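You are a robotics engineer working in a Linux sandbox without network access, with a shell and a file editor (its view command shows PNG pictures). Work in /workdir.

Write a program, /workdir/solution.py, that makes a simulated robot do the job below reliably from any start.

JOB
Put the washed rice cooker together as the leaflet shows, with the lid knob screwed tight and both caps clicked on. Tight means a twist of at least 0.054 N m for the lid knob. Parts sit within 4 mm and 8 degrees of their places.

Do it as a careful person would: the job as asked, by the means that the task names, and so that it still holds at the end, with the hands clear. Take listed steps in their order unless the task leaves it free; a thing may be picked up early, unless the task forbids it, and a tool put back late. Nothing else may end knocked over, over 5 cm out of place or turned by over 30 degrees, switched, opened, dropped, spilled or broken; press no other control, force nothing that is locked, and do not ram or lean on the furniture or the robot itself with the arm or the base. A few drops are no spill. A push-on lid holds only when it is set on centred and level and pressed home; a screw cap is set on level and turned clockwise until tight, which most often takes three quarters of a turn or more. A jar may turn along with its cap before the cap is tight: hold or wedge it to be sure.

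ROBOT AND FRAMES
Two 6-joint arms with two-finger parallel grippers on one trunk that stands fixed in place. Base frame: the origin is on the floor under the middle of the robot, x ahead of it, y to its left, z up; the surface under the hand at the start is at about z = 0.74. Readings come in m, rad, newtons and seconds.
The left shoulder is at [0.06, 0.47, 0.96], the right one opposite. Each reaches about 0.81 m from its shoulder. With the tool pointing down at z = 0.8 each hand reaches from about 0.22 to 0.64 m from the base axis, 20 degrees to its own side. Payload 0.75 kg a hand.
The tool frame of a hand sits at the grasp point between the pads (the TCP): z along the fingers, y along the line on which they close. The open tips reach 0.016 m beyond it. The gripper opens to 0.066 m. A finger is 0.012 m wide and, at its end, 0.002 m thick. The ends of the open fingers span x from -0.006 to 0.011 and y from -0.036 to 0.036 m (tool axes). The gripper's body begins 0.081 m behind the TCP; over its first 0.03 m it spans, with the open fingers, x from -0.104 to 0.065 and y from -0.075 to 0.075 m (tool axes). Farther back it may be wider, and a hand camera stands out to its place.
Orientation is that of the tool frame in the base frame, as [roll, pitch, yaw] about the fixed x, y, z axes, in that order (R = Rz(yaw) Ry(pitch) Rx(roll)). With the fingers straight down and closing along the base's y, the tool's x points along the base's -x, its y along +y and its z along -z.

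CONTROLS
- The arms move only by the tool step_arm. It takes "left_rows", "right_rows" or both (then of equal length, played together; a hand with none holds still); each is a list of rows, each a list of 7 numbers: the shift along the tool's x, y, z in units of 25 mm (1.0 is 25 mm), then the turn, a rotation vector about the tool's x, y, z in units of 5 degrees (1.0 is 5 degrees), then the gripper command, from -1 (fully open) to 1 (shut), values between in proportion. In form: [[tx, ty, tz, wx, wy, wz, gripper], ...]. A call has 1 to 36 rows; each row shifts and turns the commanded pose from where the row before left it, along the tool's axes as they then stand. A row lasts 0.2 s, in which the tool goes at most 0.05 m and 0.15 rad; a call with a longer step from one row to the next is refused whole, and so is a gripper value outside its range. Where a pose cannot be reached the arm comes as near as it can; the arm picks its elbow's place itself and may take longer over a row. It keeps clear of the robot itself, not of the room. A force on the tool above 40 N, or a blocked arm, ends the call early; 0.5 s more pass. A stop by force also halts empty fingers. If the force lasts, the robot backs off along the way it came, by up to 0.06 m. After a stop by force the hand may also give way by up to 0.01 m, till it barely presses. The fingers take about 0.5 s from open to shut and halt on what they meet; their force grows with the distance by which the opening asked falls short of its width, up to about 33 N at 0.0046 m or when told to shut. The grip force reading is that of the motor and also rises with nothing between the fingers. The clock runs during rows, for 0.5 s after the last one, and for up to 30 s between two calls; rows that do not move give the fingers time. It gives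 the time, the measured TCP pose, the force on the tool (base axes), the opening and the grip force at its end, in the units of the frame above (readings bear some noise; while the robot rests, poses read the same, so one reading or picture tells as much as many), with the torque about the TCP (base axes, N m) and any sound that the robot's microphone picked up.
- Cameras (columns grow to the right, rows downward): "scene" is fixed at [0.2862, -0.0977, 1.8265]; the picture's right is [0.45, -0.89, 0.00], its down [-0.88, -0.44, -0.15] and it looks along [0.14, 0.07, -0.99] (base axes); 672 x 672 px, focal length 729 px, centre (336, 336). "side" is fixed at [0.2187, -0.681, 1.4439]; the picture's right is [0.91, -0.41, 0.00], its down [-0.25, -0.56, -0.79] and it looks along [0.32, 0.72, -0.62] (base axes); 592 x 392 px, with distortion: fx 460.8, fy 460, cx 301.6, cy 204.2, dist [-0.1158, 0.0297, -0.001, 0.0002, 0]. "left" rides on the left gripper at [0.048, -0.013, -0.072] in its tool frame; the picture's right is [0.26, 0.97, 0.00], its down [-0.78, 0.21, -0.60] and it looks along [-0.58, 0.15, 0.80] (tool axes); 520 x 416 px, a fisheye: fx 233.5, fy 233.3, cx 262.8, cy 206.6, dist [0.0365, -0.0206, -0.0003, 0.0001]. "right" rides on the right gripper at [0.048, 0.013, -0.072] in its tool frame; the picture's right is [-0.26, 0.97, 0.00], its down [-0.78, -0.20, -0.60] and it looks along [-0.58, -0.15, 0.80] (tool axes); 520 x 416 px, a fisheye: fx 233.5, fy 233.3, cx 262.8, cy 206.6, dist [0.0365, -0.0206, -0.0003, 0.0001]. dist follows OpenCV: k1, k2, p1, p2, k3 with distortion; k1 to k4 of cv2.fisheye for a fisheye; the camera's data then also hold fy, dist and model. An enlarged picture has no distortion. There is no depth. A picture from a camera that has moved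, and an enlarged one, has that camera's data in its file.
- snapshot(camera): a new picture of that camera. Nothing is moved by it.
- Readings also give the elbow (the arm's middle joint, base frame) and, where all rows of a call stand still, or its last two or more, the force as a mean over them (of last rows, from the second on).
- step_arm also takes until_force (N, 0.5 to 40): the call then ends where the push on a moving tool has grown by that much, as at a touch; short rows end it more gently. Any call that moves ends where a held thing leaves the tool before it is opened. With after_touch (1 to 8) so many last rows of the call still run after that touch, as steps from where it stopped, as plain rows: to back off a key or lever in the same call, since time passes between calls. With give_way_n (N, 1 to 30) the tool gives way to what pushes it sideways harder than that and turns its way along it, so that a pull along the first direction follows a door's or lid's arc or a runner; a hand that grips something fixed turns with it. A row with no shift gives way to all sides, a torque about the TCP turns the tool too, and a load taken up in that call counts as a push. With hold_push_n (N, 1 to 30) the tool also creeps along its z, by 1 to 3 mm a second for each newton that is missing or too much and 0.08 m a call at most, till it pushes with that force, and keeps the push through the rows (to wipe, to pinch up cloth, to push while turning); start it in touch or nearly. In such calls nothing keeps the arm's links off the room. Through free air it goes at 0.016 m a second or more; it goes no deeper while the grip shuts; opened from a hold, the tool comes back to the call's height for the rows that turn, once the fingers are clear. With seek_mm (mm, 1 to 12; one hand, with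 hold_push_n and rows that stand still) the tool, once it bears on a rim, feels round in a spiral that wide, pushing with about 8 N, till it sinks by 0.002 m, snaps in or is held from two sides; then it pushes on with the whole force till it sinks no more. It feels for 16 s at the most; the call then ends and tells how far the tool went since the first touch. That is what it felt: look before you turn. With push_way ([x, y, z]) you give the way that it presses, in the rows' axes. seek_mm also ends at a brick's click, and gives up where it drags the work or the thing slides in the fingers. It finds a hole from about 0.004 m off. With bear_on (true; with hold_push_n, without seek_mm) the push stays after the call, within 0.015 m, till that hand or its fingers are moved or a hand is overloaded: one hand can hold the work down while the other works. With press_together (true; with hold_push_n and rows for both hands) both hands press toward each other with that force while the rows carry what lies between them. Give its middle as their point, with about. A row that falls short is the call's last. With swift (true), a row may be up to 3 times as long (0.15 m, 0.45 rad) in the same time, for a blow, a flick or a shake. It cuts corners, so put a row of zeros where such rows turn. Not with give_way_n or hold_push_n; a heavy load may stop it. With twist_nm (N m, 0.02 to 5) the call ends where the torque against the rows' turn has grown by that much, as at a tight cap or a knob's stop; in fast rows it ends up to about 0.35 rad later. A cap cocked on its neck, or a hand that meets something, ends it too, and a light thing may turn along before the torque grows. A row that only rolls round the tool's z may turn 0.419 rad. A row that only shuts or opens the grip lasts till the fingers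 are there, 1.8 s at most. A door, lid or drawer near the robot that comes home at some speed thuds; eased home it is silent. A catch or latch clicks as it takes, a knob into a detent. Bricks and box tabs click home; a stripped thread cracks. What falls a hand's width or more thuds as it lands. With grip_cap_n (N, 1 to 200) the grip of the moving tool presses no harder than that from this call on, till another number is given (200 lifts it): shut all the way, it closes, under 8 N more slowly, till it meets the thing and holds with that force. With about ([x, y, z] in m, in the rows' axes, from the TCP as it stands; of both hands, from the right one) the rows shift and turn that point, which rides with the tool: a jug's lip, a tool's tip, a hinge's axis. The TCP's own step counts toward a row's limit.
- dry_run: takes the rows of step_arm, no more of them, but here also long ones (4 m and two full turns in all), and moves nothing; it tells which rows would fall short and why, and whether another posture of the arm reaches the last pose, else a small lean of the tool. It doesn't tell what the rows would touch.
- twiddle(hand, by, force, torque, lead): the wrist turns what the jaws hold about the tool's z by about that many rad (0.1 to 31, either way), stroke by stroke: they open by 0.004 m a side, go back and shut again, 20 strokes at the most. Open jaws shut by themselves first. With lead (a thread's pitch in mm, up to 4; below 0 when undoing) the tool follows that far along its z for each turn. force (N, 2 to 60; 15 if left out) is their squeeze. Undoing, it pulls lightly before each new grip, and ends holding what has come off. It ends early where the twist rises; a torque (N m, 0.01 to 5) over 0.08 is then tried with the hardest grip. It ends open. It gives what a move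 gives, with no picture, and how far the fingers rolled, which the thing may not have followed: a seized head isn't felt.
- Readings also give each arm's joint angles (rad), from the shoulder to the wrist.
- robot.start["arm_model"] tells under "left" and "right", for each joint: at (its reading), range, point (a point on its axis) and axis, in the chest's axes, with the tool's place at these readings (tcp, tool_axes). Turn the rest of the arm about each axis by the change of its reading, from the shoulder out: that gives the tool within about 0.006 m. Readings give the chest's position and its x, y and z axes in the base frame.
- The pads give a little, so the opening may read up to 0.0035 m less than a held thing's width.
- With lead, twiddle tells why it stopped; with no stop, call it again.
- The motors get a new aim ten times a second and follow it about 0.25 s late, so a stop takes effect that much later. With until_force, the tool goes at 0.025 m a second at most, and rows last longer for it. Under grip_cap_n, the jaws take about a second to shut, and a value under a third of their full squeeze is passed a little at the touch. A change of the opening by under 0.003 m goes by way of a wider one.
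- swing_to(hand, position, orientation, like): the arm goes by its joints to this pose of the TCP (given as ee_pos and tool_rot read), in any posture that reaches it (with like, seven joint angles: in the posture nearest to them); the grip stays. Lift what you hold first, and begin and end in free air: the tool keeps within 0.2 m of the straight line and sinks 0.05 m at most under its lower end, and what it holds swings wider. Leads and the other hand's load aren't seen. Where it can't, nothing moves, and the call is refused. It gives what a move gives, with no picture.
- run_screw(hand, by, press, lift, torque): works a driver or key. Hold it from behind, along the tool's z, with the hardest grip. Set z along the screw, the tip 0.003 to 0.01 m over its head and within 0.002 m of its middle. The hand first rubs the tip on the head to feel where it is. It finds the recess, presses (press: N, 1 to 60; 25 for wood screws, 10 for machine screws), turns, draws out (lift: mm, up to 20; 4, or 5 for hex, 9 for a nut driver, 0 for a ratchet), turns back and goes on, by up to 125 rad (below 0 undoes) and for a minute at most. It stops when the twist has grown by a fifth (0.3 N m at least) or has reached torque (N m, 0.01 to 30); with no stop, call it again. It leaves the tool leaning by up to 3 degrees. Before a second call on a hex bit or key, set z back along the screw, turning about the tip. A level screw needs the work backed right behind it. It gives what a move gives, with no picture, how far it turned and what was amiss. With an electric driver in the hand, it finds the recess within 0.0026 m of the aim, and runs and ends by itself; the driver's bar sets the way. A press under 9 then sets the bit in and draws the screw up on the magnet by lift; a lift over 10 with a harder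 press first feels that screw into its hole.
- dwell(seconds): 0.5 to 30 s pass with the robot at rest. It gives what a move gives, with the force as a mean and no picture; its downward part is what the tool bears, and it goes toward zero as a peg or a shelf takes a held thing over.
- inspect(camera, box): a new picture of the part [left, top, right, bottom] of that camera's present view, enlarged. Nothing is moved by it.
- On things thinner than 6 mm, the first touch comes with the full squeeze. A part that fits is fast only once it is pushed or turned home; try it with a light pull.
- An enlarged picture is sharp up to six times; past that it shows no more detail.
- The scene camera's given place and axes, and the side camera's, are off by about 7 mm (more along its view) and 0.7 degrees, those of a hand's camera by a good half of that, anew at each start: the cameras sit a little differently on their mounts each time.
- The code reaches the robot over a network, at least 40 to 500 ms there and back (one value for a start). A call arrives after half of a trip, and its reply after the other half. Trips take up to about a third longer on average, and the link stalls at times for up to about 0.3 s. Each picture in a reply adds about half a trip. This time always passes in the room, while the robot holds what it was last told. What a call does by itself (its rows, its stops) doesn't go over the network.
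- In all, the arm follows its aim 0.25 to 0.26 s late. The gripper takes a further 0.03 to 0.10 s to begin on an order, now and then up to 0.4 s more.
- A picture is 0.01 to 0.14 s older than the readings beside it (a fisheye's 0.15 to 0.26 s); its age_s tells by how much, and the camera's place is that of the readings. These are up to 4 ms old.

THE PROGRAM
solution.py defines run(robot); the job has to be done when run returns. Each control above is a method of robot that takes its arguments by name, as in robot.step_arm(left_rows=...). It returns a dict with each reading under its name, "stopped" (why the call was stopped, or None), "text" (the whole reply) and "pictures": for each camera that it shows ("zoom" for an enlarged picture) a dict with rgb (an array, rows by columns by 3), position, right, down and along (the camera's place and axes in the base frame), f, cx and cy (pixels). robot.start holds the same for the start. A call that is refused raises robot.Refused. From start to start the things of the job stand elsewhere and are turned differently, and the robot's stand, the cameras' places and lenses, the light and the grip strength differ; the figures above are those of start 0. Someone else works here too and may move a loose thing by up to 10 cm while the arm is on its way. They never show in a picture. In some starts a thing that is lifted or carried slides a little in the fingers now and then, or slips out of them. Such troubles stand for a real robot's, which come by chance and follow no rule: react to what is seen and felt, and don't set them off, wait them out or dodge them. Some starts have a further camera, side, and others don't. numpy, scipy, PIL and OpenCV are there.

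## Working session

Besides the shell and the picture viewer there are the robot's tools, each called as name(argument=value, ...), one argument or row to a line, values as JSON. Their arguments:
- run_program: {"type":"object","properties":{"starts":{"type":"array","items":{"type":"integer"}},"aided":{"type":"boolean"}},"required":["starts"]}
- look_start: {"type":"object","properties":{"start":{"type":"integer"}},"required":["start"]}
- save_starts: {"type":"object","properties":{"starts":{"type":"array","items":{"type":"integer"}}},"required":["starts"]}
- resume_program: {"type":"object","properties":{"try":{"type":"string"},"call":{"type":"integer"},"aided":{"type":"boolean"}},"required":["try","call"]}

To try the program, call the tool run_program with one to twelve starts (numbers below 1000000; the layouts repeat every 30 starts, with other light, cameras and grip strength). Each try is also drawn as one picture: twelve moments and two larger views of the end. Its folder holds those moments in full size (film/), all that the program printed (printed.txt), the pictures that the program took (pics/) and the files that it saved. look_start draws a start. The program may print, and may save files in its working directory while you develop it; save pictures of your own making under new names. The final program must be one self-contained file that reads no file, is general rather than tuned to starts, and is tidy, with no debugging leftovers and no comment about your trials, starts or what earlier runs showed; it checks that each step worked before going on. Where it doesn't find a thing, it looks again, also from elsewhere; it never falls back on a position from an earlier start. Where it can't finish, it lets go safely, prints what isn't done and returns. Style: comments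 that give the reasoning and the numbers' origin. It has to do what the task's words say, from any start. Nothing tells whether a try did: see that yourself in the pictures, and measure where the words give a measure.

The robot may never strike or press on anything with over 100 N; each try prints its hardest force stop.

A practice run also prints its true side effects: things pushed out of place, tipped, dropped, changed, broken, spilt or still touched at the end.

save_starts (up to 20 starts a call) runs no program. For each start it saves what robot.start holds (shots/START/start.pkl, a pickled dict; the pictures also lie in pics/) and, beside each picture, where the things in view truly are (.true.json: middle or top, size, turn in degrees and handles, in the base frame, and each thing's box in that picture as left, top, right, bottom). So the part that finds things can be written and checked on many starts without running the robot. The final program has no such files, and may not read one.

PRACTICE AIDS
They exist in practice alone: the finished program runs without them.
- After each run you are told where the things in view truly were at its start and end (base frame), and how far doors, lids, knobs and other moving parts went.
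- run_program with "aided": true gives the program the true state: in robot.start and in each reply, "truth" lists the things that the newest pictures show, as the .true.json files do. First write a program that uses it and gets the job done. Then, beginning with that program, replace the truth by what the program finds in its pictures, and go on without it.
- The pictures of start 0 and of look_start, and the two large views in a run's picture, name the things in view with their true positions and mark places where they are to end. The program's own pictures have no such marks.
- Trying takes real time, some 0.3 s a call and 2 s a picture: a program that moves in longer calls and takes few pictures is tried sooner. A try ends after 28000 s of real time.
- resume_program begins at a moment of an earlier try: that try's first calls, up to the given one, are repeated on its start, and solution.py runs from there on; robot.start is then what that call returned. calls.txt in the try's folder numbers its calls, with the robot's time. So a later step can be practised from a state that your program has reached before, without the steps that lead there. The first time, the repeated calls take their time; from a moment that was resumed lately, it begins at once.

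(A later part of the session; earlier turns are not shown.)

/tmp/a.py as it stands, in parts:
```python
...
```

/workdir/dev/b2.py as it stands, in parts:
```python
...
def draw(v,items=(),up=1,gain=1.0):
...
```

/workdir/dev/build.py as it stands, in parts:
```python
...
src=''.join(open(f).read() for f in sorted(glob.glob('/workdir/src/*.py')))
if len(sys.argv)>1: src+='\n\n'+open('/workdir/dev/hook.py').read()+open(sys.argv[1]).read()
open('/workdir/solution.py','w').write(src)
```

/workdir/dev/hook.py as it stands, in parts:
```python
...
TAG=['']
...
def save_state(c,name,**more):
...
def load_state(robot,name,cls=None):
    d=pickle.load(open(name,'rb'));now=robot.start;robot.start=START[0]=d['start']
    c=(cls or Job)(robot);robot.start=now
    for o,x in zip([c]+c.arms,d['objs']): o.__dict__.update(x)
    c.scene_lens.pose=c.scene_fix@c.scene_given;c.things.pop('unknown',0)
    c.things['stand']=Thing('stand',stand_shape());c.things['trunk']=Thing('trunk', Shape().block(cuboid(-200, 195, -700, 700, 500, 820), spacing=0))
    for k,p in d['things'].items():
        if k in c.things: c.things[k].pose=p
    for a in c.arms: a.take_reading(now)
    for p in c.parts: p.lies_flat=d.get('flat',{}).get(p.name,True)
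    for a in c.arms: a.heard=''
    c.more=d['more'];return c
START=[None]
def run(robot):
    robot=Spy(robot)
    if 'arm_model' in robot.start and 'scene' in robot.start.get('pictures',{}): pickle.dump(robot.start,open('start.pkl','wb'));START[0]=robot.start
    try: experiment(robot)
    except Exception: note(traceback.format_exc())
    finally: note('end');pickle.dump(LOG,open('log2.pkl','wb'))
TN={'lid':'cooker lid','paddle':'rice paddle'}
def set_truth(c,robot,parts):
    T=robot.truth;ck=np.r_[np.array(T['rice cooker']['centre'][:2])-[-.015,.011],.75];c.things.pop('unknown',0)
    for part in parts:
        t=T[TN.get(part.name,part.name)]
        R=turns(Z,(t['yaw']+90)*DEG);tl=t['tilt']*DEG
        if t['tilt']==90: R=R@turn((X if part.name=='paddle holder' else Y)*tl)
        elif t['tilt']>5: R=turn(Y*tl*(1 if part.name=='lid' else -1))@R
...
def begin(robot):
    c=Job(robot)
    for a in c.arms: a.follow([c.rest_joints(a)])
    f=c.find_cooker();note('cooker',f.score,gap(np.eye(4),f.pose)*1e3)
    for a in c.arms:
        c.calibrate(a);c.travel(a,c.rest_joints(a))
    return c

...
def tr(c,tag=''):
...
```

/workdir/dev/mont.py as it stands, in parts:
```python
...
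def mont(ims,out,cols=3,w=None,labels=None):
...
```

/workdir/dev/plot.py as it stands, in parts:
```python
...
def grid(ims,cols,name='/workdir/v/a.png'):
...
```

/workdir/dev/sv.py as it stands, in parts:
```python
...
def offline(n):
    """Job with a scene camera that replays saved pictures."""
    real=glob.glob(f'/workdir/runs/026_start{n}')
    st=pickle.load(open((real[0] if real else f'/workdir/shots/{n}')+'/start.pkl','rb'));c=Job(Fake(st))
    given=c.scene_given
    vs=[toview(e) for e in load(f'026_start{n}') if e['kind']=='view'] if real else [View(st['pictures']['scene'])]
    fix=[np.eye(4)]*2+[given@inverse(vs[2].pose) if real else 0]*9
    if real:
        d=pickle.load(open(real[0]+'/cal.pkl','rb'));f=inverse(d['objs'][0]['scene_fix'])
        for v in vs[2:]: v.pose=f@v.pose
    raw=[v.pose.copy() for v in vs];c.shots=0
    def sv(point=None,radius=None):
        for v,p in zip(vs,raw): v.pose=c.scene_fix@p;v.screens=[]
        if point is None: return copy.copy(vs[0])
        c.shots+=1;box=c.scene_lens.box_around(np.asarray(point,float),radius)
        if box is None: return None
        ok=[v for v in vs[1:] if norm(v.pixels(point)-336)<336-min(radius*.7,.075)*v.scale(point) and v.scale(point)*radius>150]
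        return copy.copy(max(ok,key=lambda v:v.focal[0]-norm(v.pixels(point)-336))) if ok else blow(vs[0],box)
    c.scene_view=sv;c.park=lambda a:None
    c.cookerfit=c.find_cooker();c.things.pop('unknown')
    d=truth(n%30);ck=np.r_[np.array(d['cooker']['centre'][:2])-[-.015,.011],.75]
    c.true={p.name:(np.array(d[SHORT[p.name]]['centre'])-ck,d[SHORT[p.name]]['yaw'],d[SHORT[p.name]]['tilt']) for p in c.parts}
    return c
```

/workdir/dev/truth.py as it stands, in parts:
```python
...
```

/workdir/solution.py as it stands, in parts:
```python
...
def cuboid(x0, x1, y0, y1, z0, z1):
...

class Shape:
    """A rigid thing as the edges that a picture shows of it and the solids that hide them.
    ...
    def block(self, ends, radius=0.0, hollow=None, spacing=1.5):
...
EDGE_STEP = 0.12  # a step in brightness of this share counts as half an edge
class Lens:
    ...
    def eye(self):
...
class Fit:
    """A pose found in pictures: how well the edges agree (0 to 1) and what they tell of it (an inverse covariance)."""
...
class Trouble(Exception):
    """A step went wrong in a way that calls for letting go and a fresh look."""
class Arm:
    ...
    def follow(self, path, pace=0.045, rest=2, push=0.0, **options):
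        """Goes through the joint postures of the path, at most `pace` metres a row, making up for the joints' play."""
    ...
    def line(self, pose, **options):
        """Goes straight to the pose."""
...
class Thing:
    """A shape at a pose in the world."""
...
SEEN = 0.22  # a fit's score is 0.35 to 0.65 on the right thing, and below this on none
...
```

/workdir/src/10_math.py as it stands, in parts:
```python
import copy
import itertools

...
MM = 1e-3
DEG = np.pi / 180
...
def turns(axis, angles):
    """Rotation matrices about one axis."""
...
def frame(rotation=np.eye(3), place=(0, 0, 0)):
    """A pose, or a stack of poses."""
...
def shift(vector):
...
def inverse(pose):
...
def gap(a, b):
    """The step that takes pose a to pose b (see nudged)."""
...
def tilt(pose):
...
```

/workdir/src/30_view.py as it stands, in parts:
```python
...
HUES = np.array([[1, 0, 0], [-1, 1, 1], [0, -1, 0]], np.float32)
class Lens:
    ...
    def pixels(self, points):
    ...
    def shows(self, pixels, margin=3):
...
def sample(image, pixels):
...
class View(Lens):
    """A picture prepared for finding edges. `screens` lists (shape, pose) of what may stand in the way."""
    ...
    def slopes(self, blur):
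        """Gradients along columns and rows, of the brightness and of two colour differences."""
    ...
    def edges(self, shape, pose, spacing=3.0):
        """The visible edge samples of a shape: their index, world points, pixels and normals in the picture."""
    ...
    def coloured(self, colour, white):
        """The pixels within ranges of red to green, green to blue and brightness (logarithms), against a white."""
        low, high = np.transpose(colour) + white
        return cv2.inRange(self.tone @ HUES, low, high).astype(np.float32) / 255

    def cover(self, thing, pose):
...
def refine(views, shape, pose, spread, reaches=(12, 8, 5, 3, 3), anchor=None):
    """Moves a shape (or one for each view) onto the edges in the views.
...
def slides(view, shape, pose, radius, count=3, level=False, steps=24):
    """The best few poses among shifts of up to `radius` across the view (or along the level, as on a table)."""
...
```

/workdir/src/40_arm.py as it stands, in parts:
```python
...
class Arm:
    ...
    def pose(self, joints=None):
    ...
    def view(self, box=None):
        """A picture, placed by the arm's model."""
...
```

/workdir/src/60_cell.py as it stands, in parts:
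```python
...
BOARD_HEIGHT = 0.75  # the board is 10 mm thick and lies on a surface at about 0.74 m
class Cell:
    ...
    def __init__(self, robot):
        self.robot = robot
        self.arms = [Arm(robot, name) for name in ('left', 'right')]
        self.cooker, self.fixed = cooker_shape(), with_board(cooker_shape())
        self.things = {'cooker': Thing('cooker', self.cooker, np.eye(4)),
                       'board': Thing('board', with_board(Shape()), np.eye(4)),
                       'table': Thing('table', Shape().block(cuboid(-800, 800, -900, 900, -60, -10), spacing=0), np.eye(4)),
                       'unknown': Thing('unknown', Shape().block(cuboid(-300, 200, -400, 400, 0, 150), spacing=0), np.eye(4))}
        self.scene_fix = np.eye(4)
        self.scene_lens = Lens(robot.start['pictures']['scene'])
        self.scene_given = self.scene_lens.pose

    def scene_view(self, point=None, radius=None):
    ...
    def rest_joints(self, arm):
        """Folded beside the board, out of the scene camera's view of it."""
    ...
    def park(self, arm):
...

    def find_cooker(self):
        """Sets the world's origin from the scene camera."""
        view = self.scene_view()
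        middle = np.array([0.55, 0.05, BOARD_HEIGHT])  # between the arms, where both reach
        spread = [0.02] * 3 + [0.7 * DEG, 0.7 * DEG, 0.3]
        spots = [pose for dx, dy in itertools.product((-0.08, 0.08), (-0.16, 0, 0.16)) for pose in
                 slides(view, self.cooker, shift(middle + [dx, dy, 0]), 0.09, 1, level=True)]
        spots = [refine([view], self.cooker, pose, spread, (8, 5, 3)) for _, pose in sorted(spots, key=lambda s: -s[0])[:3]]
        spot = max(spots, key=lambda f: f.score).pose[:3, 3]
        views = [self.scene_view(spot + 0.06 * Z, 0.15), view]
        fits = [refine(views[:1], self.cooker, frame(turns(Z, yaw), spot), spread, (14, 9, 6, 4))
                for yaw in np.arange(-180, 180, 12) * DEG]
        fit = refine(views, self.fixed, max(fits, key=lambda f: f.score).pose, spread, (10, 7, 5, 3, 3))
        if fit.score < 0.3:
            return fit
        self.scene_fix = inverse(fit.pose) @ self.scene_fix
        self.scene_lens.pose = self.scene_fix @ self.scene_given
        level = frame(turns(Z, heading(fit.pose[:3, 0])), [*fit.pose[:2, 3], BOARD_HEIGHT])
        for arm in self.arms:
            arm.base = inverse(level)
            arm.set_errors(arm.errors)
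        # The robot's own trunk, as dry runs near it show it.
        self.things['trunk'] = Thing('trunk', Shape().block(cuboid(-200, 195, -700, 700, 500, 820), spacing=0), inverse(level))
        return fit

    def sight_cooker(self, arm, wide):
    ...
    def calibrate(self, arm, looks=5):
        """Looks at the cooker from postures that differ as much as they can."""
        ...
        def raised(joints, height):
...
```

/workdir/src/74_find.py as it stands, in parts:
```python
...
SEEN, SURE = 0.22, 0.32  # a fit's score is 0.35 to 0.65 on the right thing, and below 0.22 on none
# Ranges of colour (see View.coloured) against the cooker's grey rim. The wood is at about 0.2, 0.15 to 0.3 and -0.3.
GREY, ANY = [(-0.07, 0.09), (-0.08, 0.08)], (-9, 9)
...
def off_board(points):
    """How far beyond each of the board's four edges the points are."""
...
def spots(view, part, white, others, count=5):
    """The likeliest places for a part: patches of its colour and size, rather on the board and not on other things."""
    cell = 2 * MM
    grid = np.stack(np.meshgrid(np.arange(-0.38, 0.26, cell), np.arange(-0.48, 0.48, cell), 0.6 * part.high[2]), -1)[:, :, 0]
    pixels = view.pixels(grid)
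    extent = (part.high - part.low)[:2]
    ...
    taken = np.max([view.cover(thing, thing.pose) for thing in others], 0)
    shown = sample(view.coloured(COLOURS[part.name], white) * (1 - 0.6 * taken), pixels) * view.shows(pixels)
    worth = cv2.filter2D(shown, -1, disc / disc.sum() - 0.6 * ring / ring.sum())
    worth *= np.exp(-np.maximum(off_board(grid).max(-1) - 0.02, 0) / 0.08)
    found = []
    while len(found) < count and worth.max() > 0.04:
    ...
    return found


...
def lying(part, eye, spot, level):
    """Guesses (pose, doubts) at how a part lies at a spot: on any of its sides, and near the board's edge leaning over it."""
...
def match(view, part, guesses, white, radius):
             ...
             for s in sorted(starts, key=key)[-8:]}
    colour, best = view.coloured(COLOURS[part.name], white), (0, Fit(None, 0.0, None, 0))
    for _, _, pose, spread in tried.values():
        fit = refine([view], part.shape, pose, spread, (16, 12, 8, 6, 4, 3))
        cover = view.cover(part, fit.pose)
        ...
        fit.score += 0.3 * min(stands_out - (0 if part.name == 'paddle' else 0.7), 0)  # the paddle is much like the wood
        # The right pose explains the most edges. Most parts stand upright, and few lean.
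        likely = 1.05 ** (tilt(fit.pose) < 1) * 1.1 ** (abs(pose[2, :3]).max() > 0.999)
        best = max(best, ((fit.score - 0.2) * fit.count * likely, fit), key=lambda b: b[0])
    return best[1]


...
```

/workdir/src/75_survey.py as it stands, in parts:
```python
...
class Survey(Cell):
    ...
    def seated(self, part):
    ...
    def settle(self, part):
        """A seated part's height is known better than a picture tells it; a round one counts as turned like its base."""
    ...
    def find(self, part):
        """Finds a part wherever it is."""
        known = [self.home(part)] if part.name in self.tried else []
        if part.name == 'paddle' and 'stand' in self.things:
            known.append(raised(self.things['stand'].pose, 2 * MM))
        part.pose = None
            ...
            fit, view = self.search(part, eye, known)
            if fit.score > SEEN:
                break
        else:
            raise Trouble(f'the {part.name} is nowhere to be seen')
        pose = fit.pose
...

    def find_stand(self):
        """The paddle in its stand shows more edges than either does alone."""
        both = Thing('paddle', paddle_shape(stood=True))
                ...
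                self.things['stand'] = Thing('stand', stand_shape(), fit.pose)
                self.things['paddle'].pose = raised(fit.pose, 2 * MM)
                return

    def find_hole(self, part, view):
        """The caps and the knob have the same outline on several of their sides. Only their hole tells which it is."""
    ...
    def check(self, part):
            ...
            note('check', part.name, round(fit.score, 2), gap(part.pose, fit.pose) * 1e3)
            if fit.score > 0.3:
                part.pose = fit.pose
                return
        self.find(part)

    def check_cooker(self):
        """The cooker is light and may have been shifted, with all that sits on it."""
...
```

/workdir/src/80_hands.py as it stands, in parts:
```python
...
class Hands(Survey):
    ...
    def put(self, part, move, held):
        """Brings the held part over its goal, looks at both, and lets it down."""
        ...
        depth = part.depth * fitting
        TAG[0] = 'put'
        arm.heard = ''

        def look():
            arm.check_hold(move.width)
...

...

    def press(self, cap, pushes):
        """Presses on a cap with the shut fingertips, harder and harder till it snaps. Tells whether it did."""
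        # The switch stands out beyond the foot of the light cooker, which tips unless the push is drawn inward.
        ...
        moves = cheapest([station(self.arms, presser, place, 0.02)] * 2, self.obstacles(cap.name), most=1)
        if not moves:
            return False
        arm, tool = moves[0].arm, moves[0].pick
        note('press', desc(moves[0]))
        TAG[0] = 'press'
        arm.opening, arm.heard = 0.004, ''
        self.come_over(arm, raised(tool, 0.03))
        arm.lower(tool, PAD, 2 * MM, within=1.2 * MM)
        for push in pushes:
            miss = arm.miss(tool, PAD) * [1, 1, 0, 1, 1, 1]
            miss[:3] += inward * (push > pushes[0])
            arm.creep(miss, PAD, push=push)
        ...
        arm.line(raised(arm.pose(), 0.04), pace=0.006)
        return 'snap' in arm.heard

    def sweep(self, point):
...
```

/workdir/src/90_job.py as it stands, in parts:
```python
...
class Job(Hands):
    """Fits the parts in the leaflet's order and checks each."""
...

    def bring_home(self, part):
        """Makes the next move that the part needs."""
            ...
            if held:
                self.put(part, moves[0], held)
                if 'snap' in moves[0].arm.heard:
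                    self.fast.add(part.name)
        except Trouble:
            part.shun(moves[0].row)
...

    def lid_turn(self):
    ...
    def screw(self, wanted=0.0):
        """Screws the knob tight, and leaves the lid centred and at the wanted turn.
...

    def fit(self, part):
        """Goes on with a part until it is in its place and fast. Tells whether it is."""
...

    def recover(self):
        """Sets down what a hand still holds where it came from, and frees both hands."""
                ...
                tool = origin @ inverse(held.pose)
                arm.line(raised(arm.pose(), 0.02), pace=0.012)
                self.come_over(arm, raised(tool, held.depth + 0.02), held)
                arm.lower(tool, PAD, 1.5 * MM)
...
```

View /workdir/v/a.png

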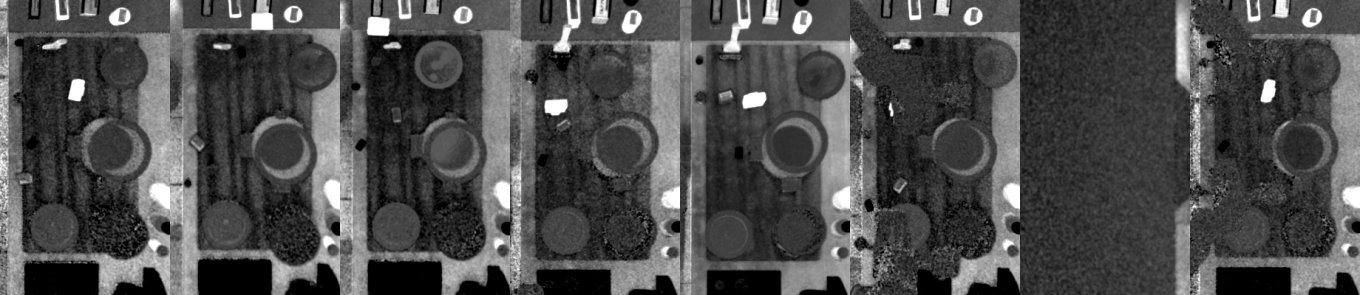

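```bash
cd /workdir && python3 - <<'EOF'
p='/workdir/src/74_find.py';s=open(p).read()
a=s.index("# Ranges of colour");b=s.index("BOARD =")
s=s[:a]+'''# The parts' colours (see View.coloured). The wood is at about 0.2 red, 0.15 to 0.3 yellow and -0.3 bright.
COLOURS = {
    'switch cap': lambda red, yellow, bright: (red > 0.4) & (yellow < 0.22),
    'drip cup': lambda red, yellow, bright: (red < -0.06) & (yellow < -0.04),
    'inner pot': lambda red, yellow, bright: (np.hypot(red - 0.01, yellow) < 0.1) & (bright < -0.4),
    'steam basket': lambda red, yellow, bright: (np.hypot(red - 0.01, yellow) < 0.09) & (bright > -0.4),
    'lid': lambda red, yellow, bright: np.hypot(red - 0.01, yellow) < 0.09,
    'lid knob': lambda red, yellow, bright: (np.hypot(red - 0.01, yellow) < 0.1) & (bright < -0.2),
    'vent cap': lambda red, yellow, bright: (red > 0.36) & (yellow > 0.24) & (bright > -1.2),
    'paddle holder': lambda red, yellow, bright: (red < -0.06) & (yellow > 0.15),
    'paddle': lambda red, yellow, bright: (red > 0.05) & (yellow - red > 0.12) & (bright > -1.3),
}
'''+s[b:]
s=s.replace("COLOURS[part.name], white)","COLOURS[part.name], white)")
open(p,'w').write(s)
p='/workdir/src/30_view.py';s=open(p).read()
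s=s.replace('''        """The pixels within ranges of red to green, green to blue and brightness (logarithms), against a white."""
        low, high = np.transpose(colour) + white
        return cv2.inRange(self.tone @ HUES, low, high).astype(np.float32) / 255
''','''        """The pixels that pass a test of their red to green, green to blue and brightness (logarithms, against a grey)."""
        return colour(*np.moveaxis(self.tone @ HUES - white, -1, 0)).astype(np.float32)
''')
open(p,'w').write(s)
EOF
ulimit -v 3000000; timeout 550 python3 /tmp/a.py 30 31 32 33 34 35 36 37 38 39 41 43 2>&1 | cut -c1-200
```

```text
30 paddle  d[0.3 1.2 0.5] tilt 1/1 yaw -0 2 [-218.   306.    88.2] 0.0|[-156.  -272.    88.2] 0.35 1s
30 d knob  d[0.1 0.8 1. ] tilt 90/90 yaw -0 1 [-254.   -30.    13.2] 0.46|[-1.  -0.1  0. ] sight 0.32 dark 0.50 0s
30 ch cap  d[-1.   0.8 -0.5] tilt 90/90 yaw 26 1 [-250.   170.     8.8] 0.67|[-0. -0. -1.] sight 0.93 dark 0.00|[-0.9  0.3  0. ] sight 0.35 dark 0.33 0s
31 paddle  d[0.2 1.1 0.5] tilt 1/1 yaw 0 3 [ 54.  312.   88.2] 0.0|[ 120.  -284.    88.2] 0.0|[-160.  -276.    88.2] 0.42 2s
32 paddle  d[0.1 2.1 0.5] tilt 0/1 yaw -0 1 [-164.  -258.    88.2] 0.41 0s
33 paddle 'NoneType' object has no attribute 'ndim' ['[-30.  312.   88.2] 0.0', '[ 34.  326.   88.2] 0.0', '[ 120.  -138.    88.2] 0.0', '[124.   86.   88.2] 0.0', '[ 92.  132.   88.2] 0.0', 'ELSEWHER
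34 paddle  d[0.2 1.4 0.5] tilt 0/1 yaw -0 5 [120.  330.   88.2] 0.0|[ 98.  146.   88.2] 0.0|[ 104.  -260.    88.2] 0.0|[ 114.  -126.    88.2] 0.0|[-168.  -264.    88.2] 0.38 3s
35 paddle  d[0.2 2.1 0.5] tilt 0/1 yaw -0 1 [-162.  -256.    88.2] 0.39 0s
36 paddle  d[0.1 1.3 0.5] tilt 1/1 yaw 0 3 [-24.  302.   88.2] 0.0|[ 38.  318.   88.2] 0.0|[-162.  -272.    88.2] 0.38 1s
37 paddle 'NoneType' object has no attribute 'ndim' ['[-24.  308.   88.2] 0.0', '[ 36.  308.   88.2] 0.0', '[120.    4.   88.2] 0.0', '[ 84.  284.   88.2] 0.0', '[112.  234.   88.2] 0.0', 'ELSEWHERE',
38 paddle  d[-0.1  1.7  0.5] tilt 0/1 yaw 0 1 [-166.  -264.    88.2] 0.4 0s
39 paddle 'NoneType' object has no attribute 'ndim' ['[ -8.  314.   88.2] 0.0', '[-248.   276.    88.2] 0.0', '[-248.   200.    88.2] 0.0', '[ 96.  110.   88.2] 0.0', '[104.   26.   88.2] 0.0', 'ELSEW
39 holder  d[ 0.4  0.9 -0. ] tilt 90/90 yaw -153 1 [ -48.  -340.    25.2] 0.57 5s
41 paddle 'NoneType' object has no attribute 'ndim' ['[ -6.  316.   88.2] 0.0', '[ 64.  292.   88.2] 0.0', '[-250.   292.    88.2] 0.0', '[112.  100.   88.2] 0.0', '[134.   -2.   88.2] 0.0', 'ELSEWHER
41 holder BAD d[ 0.7  0.2 -5.9] tilt 130/51 yaw -180 1 [-196.  -330.    25.2] 0.64 5s
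43 paddle  d[0.1 1.5 0.5] tilt 1/1 yaw -0 1 [-160.  -270.    88.2] 0.37 0s
```

```bash
cd /workdir && python3 - <<'EOF'
p='/workdir/src/74_find.py';s=open(p).read()
s=s.replace("""    shown = sample(view.coloured(COLOURS[part.name], white) * (1 - 0.6 * taken), pixels) * view.shows(pixels)
""","""    shown = sample(view.coloured(COLOURS[part.name], white) * (1 - 0.6 * taken), pixels) * view.shows(pixels)
    if part.name == 'paddle':  # it stands out only against the board; the table has its colour
        shown *= off_board(grid + (grid - view.eye) * grid[..., 2:] / (view.eye - grid)[..., 2:]).max(-1) < -0.005
""")
open(p,'w').write(s)
EOF
cat > /tmp/b.py <<'EOF'
exec(open('/workdir/dev/sv.py').read())
note=lambda *a:0;mark=note
c=offline(41);p=c.things['paddle holder'];s=np.array([-.196,-.33,.0252]);v=c.scene_view(s,.083);print(v.pixels(s),v.eye,c.true[p.name])
G=lying(p,v.eye,s,0);R=[]
for g,sp in G:
    for w,T in slides(v,p.shape,g,.25*p.radius+.003,1,level=True,steps=5): R.append((w,len(v.edges(p.shape,T,6)[0]),T,sp))
R.sort(key=lambda r:-(r[0]-.1)*r[1])
for k,r in enumerate(R):
    if k<4 or (abs(tilt(r[2])/DEG-50)<2 and r[2][1,2]<-.5 and k<300):
        f=refine([v],p.shape,r[2],r[3],(16,12,8,6,4,3));print(k,'%.2f'%r[0],r[1],r[2][:3,2],r[2][:3,1],'->%.2f'%f.score,f.count,f.pose[:3,2])
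EOF
timeout 300 python3 /tmp/b.py
```

```text
[330.6 302.9] [-0.2 -0.2  1. ] (array([-0.2, -0.3,  0. ]), 93.0, 51)
0 0.71 251 [ 0.  -0.8  0.6] [-0.  -0.6 -0.8] ->0.49 344 [ 0.  -0.8  0.6]
1 0.59 281 [ 0.  -0.8  0.6] [ 0.3 -0.6 -0.7] ->0.30 397 [-0.1 -0.8  0.6]
2 0.69 221 [ 0.   0.8 -0.6] [ 0.  -0.6 -0.8] ->0.64 303 [-0.   0.8 -0.6]
3 0.60 258 [ 0.  -0.7  0.8] [-0.  -0.8 -0.7] ->0.50 348 [ 0.  -0.7  0.7]
5 0.51 275 [ 0.  -0.8  0.6] [-0.3 -0.6 -0.7] ->0.19 399 [ 0.  -0.8  0.6]
6 0.45 312 [ 0.  -0.8  0.6] [0.  0.6 0.8] ->0.37 374 [ 0.  -0.8  0.6]
11 0.41 332 [ 0.  -0.8  0.6] [-0.3  0.6  0.7] ->0.15 490 [-0.  -0.8  0.6]
32 0.44 274 [ 0.  -0.8  0.6] [ 0.5 -0.6 -0.7] ->0.16 409 [-0.1 -0.8  0.6]
47 0.35 350 [ 0.  -0.8  0.6] [0.3 0.6 0.7] ->0.14 501 [ 0.1 -0.7  0.7]
58 0.34 349 [ 0.  -0.8  0.6] [-0.5  0.6  0.7] ->0.14 503 [ 0.  -0.8  0.6]
63 0.40 272 [ 0.  -0.8  0.6] [ 0.7 -0.5 -0.5] ->0.12 412 [ 0.  -0.8  0.6]
64 0.41 260 [ 0.  -0.8  0.6] [-0.5 -0.6 -0.7] ->0.17 409 [ 0.  -0.8  0.6]
118 0.30 346 [ 0.  -0.8  0.6] [0.5 0.6 0.7] ->0.13 508 [ 0.  -0.8  0.6]
137 0.33 273 [ 0.  -0.8  0.6] [-0.7 -0.5 -0.5] ->0.14 413 [ 0.  -0.8  0.6]
148 0.29 323 [ 0.  -0.8  0.6] [-0.7  0.5  0.5] ->0.14 510 [ 0.  -0.8  0.6]
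188 0.27 337 [ 0.  -0.8  0.6] [0.7 0.5 0.5] ->0.11 513 [ 0.  -0.8  0.6]
277 0.26 294 [ 0.  -0.8  0.6] [-1.  0.  0.] ->0.21 388 [ 0.  -0.8  0.6]
284 0.25 318 [ 0.  -0.8  0.6] [ 1. -0. -0.] ->0.10 451 [-0.  -0.7  0.7]
```

```bash
cd /workdir && cat >> /tmp/b.py <<'EOF'
print('---');r=R[0];ims=[]
for rs in ((16,12,8,6,4,3),(8,6,4,3),(8,8,6,6,4,4,3,3)):
  for sp in (r[3],r[3]*3):
    f=refine([v],p.shape,r[2],sp,rs);print(rs,'%.2f'%f.score,f.count,tilt(f.pose)/DEG,gap(r[2],f.pose)*1e3);ims.append(draw(v,[(p.shape,f.pose)])[140:480,160:500])
mont(ims[:1]+ims[-1:],'/workdir/v/a.png',2,500)
EOF
timeout 300 python3 /tmp/b.py | sed -n '/---/,$p'
```

```text
---
(16, 12, 8, 6, 4, 3) 0.49 344 49.597020631849595 [-1.7 -0.2 -0.2 -7.1  2.8 54. ]
(16, 12, 8, 6, 4, 3) 0.49 346 49.63414682648247 [-1.7 -0.2 -0.6 -6.6  5.5 53.9]
(8, 6, 4, 3) 0.48 345 49.63823682900463 [-1.7 -0.1 -0.2 -6.4  2.7 55.6]
(8, 6, 4, 3) 0.50 346 49.63473679653906 [-1.7 -0.2 -0.6 -6.5  5.5 53.9]
(8, 8, 6, 6, 4, 4, 3, 3) 0.50 349 49.5851633052617 [-1.6 -0.2 -0.2 -7.3  2.1 52.2]
(8, 8, 6, 6, 4, 4, 3, 3) 0.50 353 49.60968321719752 [-1.8 -0.2 -0.5 -7.1  9.2 51.8]
```

View /workdir/v/a.png

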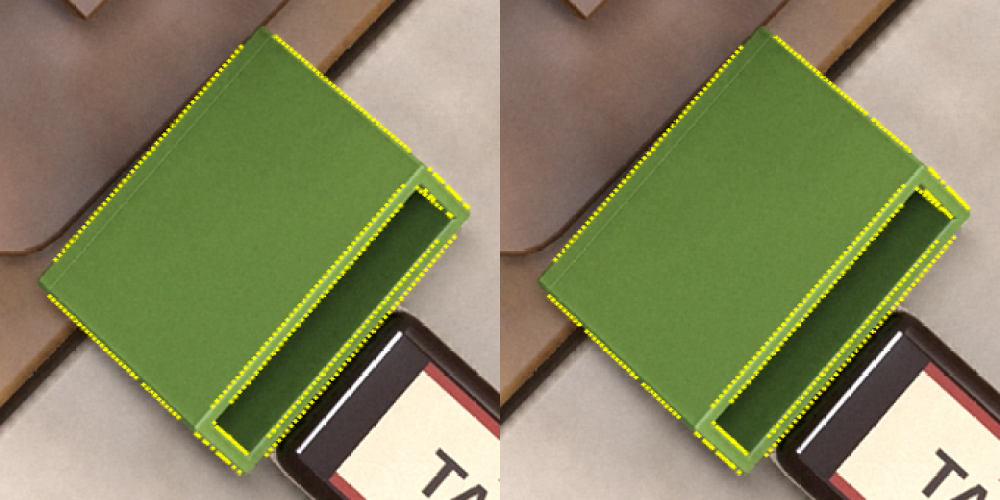

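```bash
cd /workdir && python3 - <<'EOF'
p='/workdir/src/74_find.py';s=open(p).read()
s=s.replace("""    colour, best = view.coloured(COLOURS[part.name], white), (0, Fit(None, 0.0, None, 0))
""","""    colour, best = view.coloured(COLOURS[part.name], white), (0, Fit(None, 0.0, None, 0))
    steps = np.clip(np.hypot(*map(norm, view.slopes(1.5))) - EDGE_STEP, 0, 0.3)
""")
s=s.replace("""        # The right pose explains the most edges. Most parts stand upright, and few lean.
        likely = 1.05 ** (tilt(fit.pose) < 1) * 1.1 ** (abs(pose[2, :3]).max() > 0.999)
        best = max(best, ((fit.score - 0.2) * fit.count * likely, fit), key=lambda b: b[0])
""","""        # The right pose also leaves no edge on the part unexplained. Most parts stand upright, and few lean.
        drawn = np.zeros_like(cover)
        drawn[tuple(view.edges(part.shape, fit.pose)[2].round().astype(int).T[::-1])] = 1
        own = steps * (cover + rim * colour)
        explained = (own * cv2.dilate(drawn, np.ones((9, 9)))).sum() / (own.sum() + 1e-6)
        likely = 1.05 ** (tilt(fit.pose) < 1) * 1.1 ** (abs(pose[2, :3]).max() > 0.999)
        best = max(best, (fit.score * explained ** 2 * likely, fit), key=lambda b: b[0])
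""")
open(p,'w').write(s)
EOF
ulimit -v 3000000; timeout 550 python3 /tmp/a.py 30 31 32 33 34 35 36 37 38 39 41 43 2>&1 | cut -c1-160
```

```text
30 paddle  d[0.3 1.2 0.5] tilt 1/1 yaw 0 1 [-152.  -266.    88.2] 0.35 0s
30 d knob  d[-0.9  0.7  1. ] tilt 90/90 yaw 0 1 [-254.   -30.    13.2] 0.41|[-1.  -0.1 -0. ] sight 0.33 dark 1.56 1s
30 ch cap  d[-1.   0.8 -0.5] tilt 90/90 yaw 26 1 [-250.   170.     8.8] 0.67|[-0. -0. -1.] sight 0.93 dark 0.00|[-0.9  0.3  0. ] sight 0.35 dark 0.33 1s
31 paddle  d[0.2 1.1 0.5] tilt 1/1 yaw 0 1 [-160.  -276.    88.2] 0.42 0s
32 paddle  d[0.1 2.1 0.5] tilt 0/1 yaw -0 1 [-166.  -250.    88.2] 0.41 1s
33 paddle  d[0.1 1.  0.5] tilt 1/1 yaw -0 1 [-168.  -272.    88.2] 0.39 0s
34 paddle  d[0.2 1.4 0.5] tilt 0/1 yaw -0 1 [-172.  -258.    88.2] 0.38 0s
35 paddle  d[0.2 2.1 0.5] tilt 0/1 yaw -0 1 [-166.  -248.    88.2] 0.39 0s
36 paddle  d[0.2 1.3 0.5] tilt 1/1 yaw 0 1 [-166.  -266.    88.2] 0.38 0s
37 paddle  d[0.3 1.  0.5] tilt 1/1 yaw 0 1 [-162.  -276.    88.2] 0.4 0s
38 paddle  d[-0.1  1.7  0.5] tilt 0/1 yaw 0 1 [-168.  -258.    88.2] 0.4 0s
39 paddle  d[0.9 0.6 0.5] tilt 0/1 yaw -0 1 [-162.  -276.    88.2] 0.36 0s
39 holder  d[ 0.4  0.9 -0. ] tilt 90/90 yaw -153 1 [ -48.  -340.    25.2] 0.57 6s
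41 paddle  d[0.2 1.  0.5] tilt 0/1 yaw 0 1 [-160.  -274.    88.2] 0.35 0s
43 paddle  d[0.1 1.4 0.5] tilt 1/1 yaw -0 1 [-162.  -262.    88.2] 0.36 0s
```

```bash
cd /workdir && python3 - <<'EOF'
p='/workdir/src/90_job.py';s=open(p).read()
s=s.replace("""                self.put(part, moves[0], held)
                if 'snap' in moves[0].arm.heard:
                    self.fast.add(part.name)
""","""                self.put(part, moves[0], held)
""")
s=s.replace('''    def bring_home(self''','''    def prepare(self):
        """Finds the cooker, learns the arms' errors, and finds the parts, the large ones first."""
        for arm in self.arms:
            arm.follow([self.rest_joints(arm)])
        if not any(self.find_cooker(radius) for radius in (0.09, 0.05, 0.14)):
            raise Trouble('the cooker is not to be seen')
        self.things['unknown'] = Thing('unknown', Shape().block(cuboid(-300, 200, -400, 400, 0, 150), spacing=0), np.eye(4))
        for arm in self.arms:
            self.calibrate(arm)
            self.park(arm)
        del self.things['unknown']
        TAG[0] = 'survey'
        for part in sorted(self.parts, key=lambda part: -part.radius):
            with contextlib.suppress(Trouble):  # it is looked for again when its turn comes
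                self.find(part)

    def bring_home(self''')
a=s.index("    def fit(self");b=s.index("    def recover(")
s=s[:a]+'''    def fasten(self, part):
        """Screws or clicks on a part that sits in its place."""
        if part.name == 'lid knob' and part.name not in self.fast:
            self.screw()
        if part.name.endswith('cap') and part.name not in self.fast:
            if not any('snap' in arm.heard for arm in self.arms):
                self.press(part)
            self.fast.add(part.name)
        if part.name == 'vent cap' and abs(self.lid_turn()) > 4 * DEG:
            self.screw()

    def fit(self, part):
        """Goes on with a part until it is in its place and fast. Tells whether it is."""
        look = self.check
        for arm in self.arms:
            arm.heard = ''
        for _ in range(12):
            try:
                if look:
                    TAG[0] = 'check'
                    self.check_cooker()
                    look(part)
                    look = None
                if self.seated(part):
                    self.settle(part)
                    self.fasten(part)
                    return True
                self.fast.discard(part.name)
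                self.bring_home(part)
            except (Trouble, self.robot.Refused) as trouble:
                print(f'{part.name}: {trouble}; looking again'); note('TROUBLE', trouble)
                self.recover()
                look = self.find
        return False

    def work(self):
        """Fits all parts, then looks over the ones that show. Gives the names of those that are not done."""
        done = {'cooker': True}
        for part in self.parts:
            done[part.name] = done[part.base] and self.fit(part)
            note('FIT', part.name, done[part.name], self.fast); tr(self, part.name); save_state(self, f's{self.parts.index(part) + 1}.pkl')
        for part in self.parts:
            if done[part.name] and part.name not in ('inner pot', 'steam basket', 'lid'):
                done[part.name] = self.fit(part)
        return [name for name in done if not done[name]]

'''+s[b:]
s=s.replace("arm.line(raised(arm.pose(), 0.02), pace=0.012)\n                self.come_over","arm.line(raised(arm.pose(), held.depth + 0.01), pace=0.012)\n                self.come_over")
s+='''

def run(robot):
    job = Job(robot)
    try:
        job.prepare()
        left = job.work()
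    except (Trouble, robot.Refused) as trouble:
        print(f'Stopped: {trouble}.')
        left = [part.name for part in job.parts if not job.seated(part)]
    job.recover()
    print('Not done: ' + ', '.join(left) + '.' if left else 'The rice cooker is put together.')
'''
open(p,'w').write(s)

p='/workdir/src/10_math.py';s=open(p).read()
s=s.replace("import copy\n","import contextlib\nimport copy\n")
open(p,'w').write(s)

p='/workdir/src/75_survey.py';s=open(p).read()
s=s.replace('''        """Finds a part wherever it is."""
''','''        """Finds a part wherever it is."""
        if part.name == 'paddle' and 'stand' not in self.things and self.find_stand():
            return
''')
s=s.replace("""                self.things['paddle'].pose = raised(fit.pose, 2 * MM)
                return
""","""                self.things['paddle'].pose = raised(fit.pose, 2 * MM)
                return True
        return False
""")
s=s.replace('''"""The paddle in its stand shows more edges than either does alone."""''','''"""The paddle in its stand shows more edges than either does alone. Tells whether they were found."""''')
s=s.replace("""            if fit.score > 0.3:
                part.pose = fit.pose
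                return
""","""            if fit.score > SEEN:
                part.pose = fit.pose
                return
""")
open(p,'w').write(s)

p='/workdir/src/80_hands.py';s=open(p).read()
s=s.replace("""        TAG[0] = 'put'
        arm.heard = ''
""","""        TAG[0] = 'put'
        for each in self.arms:
            each.heard = ''
""")
s=s.replace('''    def press(self, cap, pushes):
        """Presses on a cap with the shut fingertips, harder and harder till it snaps. Tells whether it did."""''','''    def press(self, cap):
        """Presses on a cap with the shut fingertips, harder and harder till it snaps."""''')
s=s.replace("""        if not moves:
            return False
        arm, tool = moves[0].arm""","""        if not moves:
            raise Trouble(f'the {cap.name} is out of reach')
        arm, tool = moves[0].arm""")
s=s.replace("arm.opening, arm.heard = 0.004, ''","arm.opening = 0.004")
s=s.replace("for push in pushes:","for push in range(4, 23, 3):").replace("inward * (push > pushes[0])","inward * (push > 4)")
s=s.replace("""        return 'snap' in arm.heard
""","""        if 'snap' not in arm.heard:
            raise Trouble(f'the {cap.name} did not click')
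""")
open(p,'w').write(s)

p='/workdir/src/60_cell.py';s=open(p).read()
s=s.replace(""", np.eye(4)),
                       'unknown': Thing('unknown', Shape().block(cuboid(-300, 200, -400, 400, 0, 150), spacing=0), np.eye(4))}""",""", np.eye(4))}""")
a=s.index("    def find_cooker(");b=s.index("        self.scene_fix = inverse(fit.pose)")
s=s[:a]+'''    def find_cooker(self, radius):
        """Sets the world's origin from the scene camera, searching in tiles of that radius. Tells whether it could."""
        view = self.scene_view()
        spread = [0.02] * 3 + [0.7 * DEG, 0.7 * DEG, 0.3]
        tiles = itertools.product(np.arange(0.38, 0.76, 1.7 * radius), np.arange(-0.26, 0.36, 1.7 * radius), [BOARD_HEIGHT])
        spots = sorted((spot for tile in tiles for spot in slides(view, self.cooker, shift(tile), radius, 1, level=True)),
                       key=lambda s: -s[0])
        spots = [refine([view], self.cooker, pose, spread, (8, 5, 3)) for _, pose in spots[:6]]
        for spot in sorted(spots, key=lambda f: -f.score)[:3]:
            views = [self.scene_view(spot.pose[:3, 3] + 0.06 * Z, 0.15), view]
            fits = [refine(views[:1], self.cooker, frame(turns(Z, yaw), spot.pose[:3, 3]), spread, (14, 9, 6, 4))
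                    for yaw in np.arange(-180, 180, 12) * DEG]
            fit = refine(views, self.fixed, max(fits, key=lambda f: f.score).pose, spread, (10, 7, 5, 3, 3))
            note('find cooker', round(fit.score, 2), gap(np.eye(4), fit.pose) * 1e3); self.cookerfit = fit
            if fit.score > 0.3:
                break
        else:
            return False
'''+s[b:]
s=s.replace("""spacing=0), inverse(level))
        return fit
""","""spacing=0), inverse(level))
        return True
""")
open(p,'w').write(s)

p='/workdir/dev/hook.py';s=open(p).read()
s=s.replace("def run(robot):\n    robot=Spy","_run=run\ndef run(robot):\n    robot=Spy")
s=s.replace("f=c.find_cooker();note('cooker',f.score,gap(np.eye(4),f.pose)*1e3)","c.find_cooker(.09)")
s=s.replace("""    for k,p in d['things'].items():
        if k in c.things: c.things[k].pose=p
""","""    for k,p in d['things'].items():
        if k in c.things: c.things[k].pose=p
    if 'stand' not in d['things']: del c.things['stand']
""")
open(p,'w').write(s)
p='/workdir/dev/sv.py';s=open(p).read()
s=s.replace("c.cookerfit=c.find_cooker();c.things.pop('unknown')","c.find_cooker(.09)")
open(p,'w').write(s)
EOF
sed -i "s/ce=Cell(\(.*\));del ce.things\['unknown'\]/ce=Cell(\1)/" dev/sim.py
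echo "def experiment(robot): _run(robot)" > exp/full.py; python3 dev/build.py exp/full.py && python3 -m pyflakes solution.py 2>&1 | head; timeout 100 python3 /tmp/a.py 33 | cut -c1-150
```

```text
python3.13: No module named pyflakes
33 paddle  d[0.1 1.  0.5] tilt 1/1 yaw -0 1 [-168.  -272.    88.2] 0.39 0s
```

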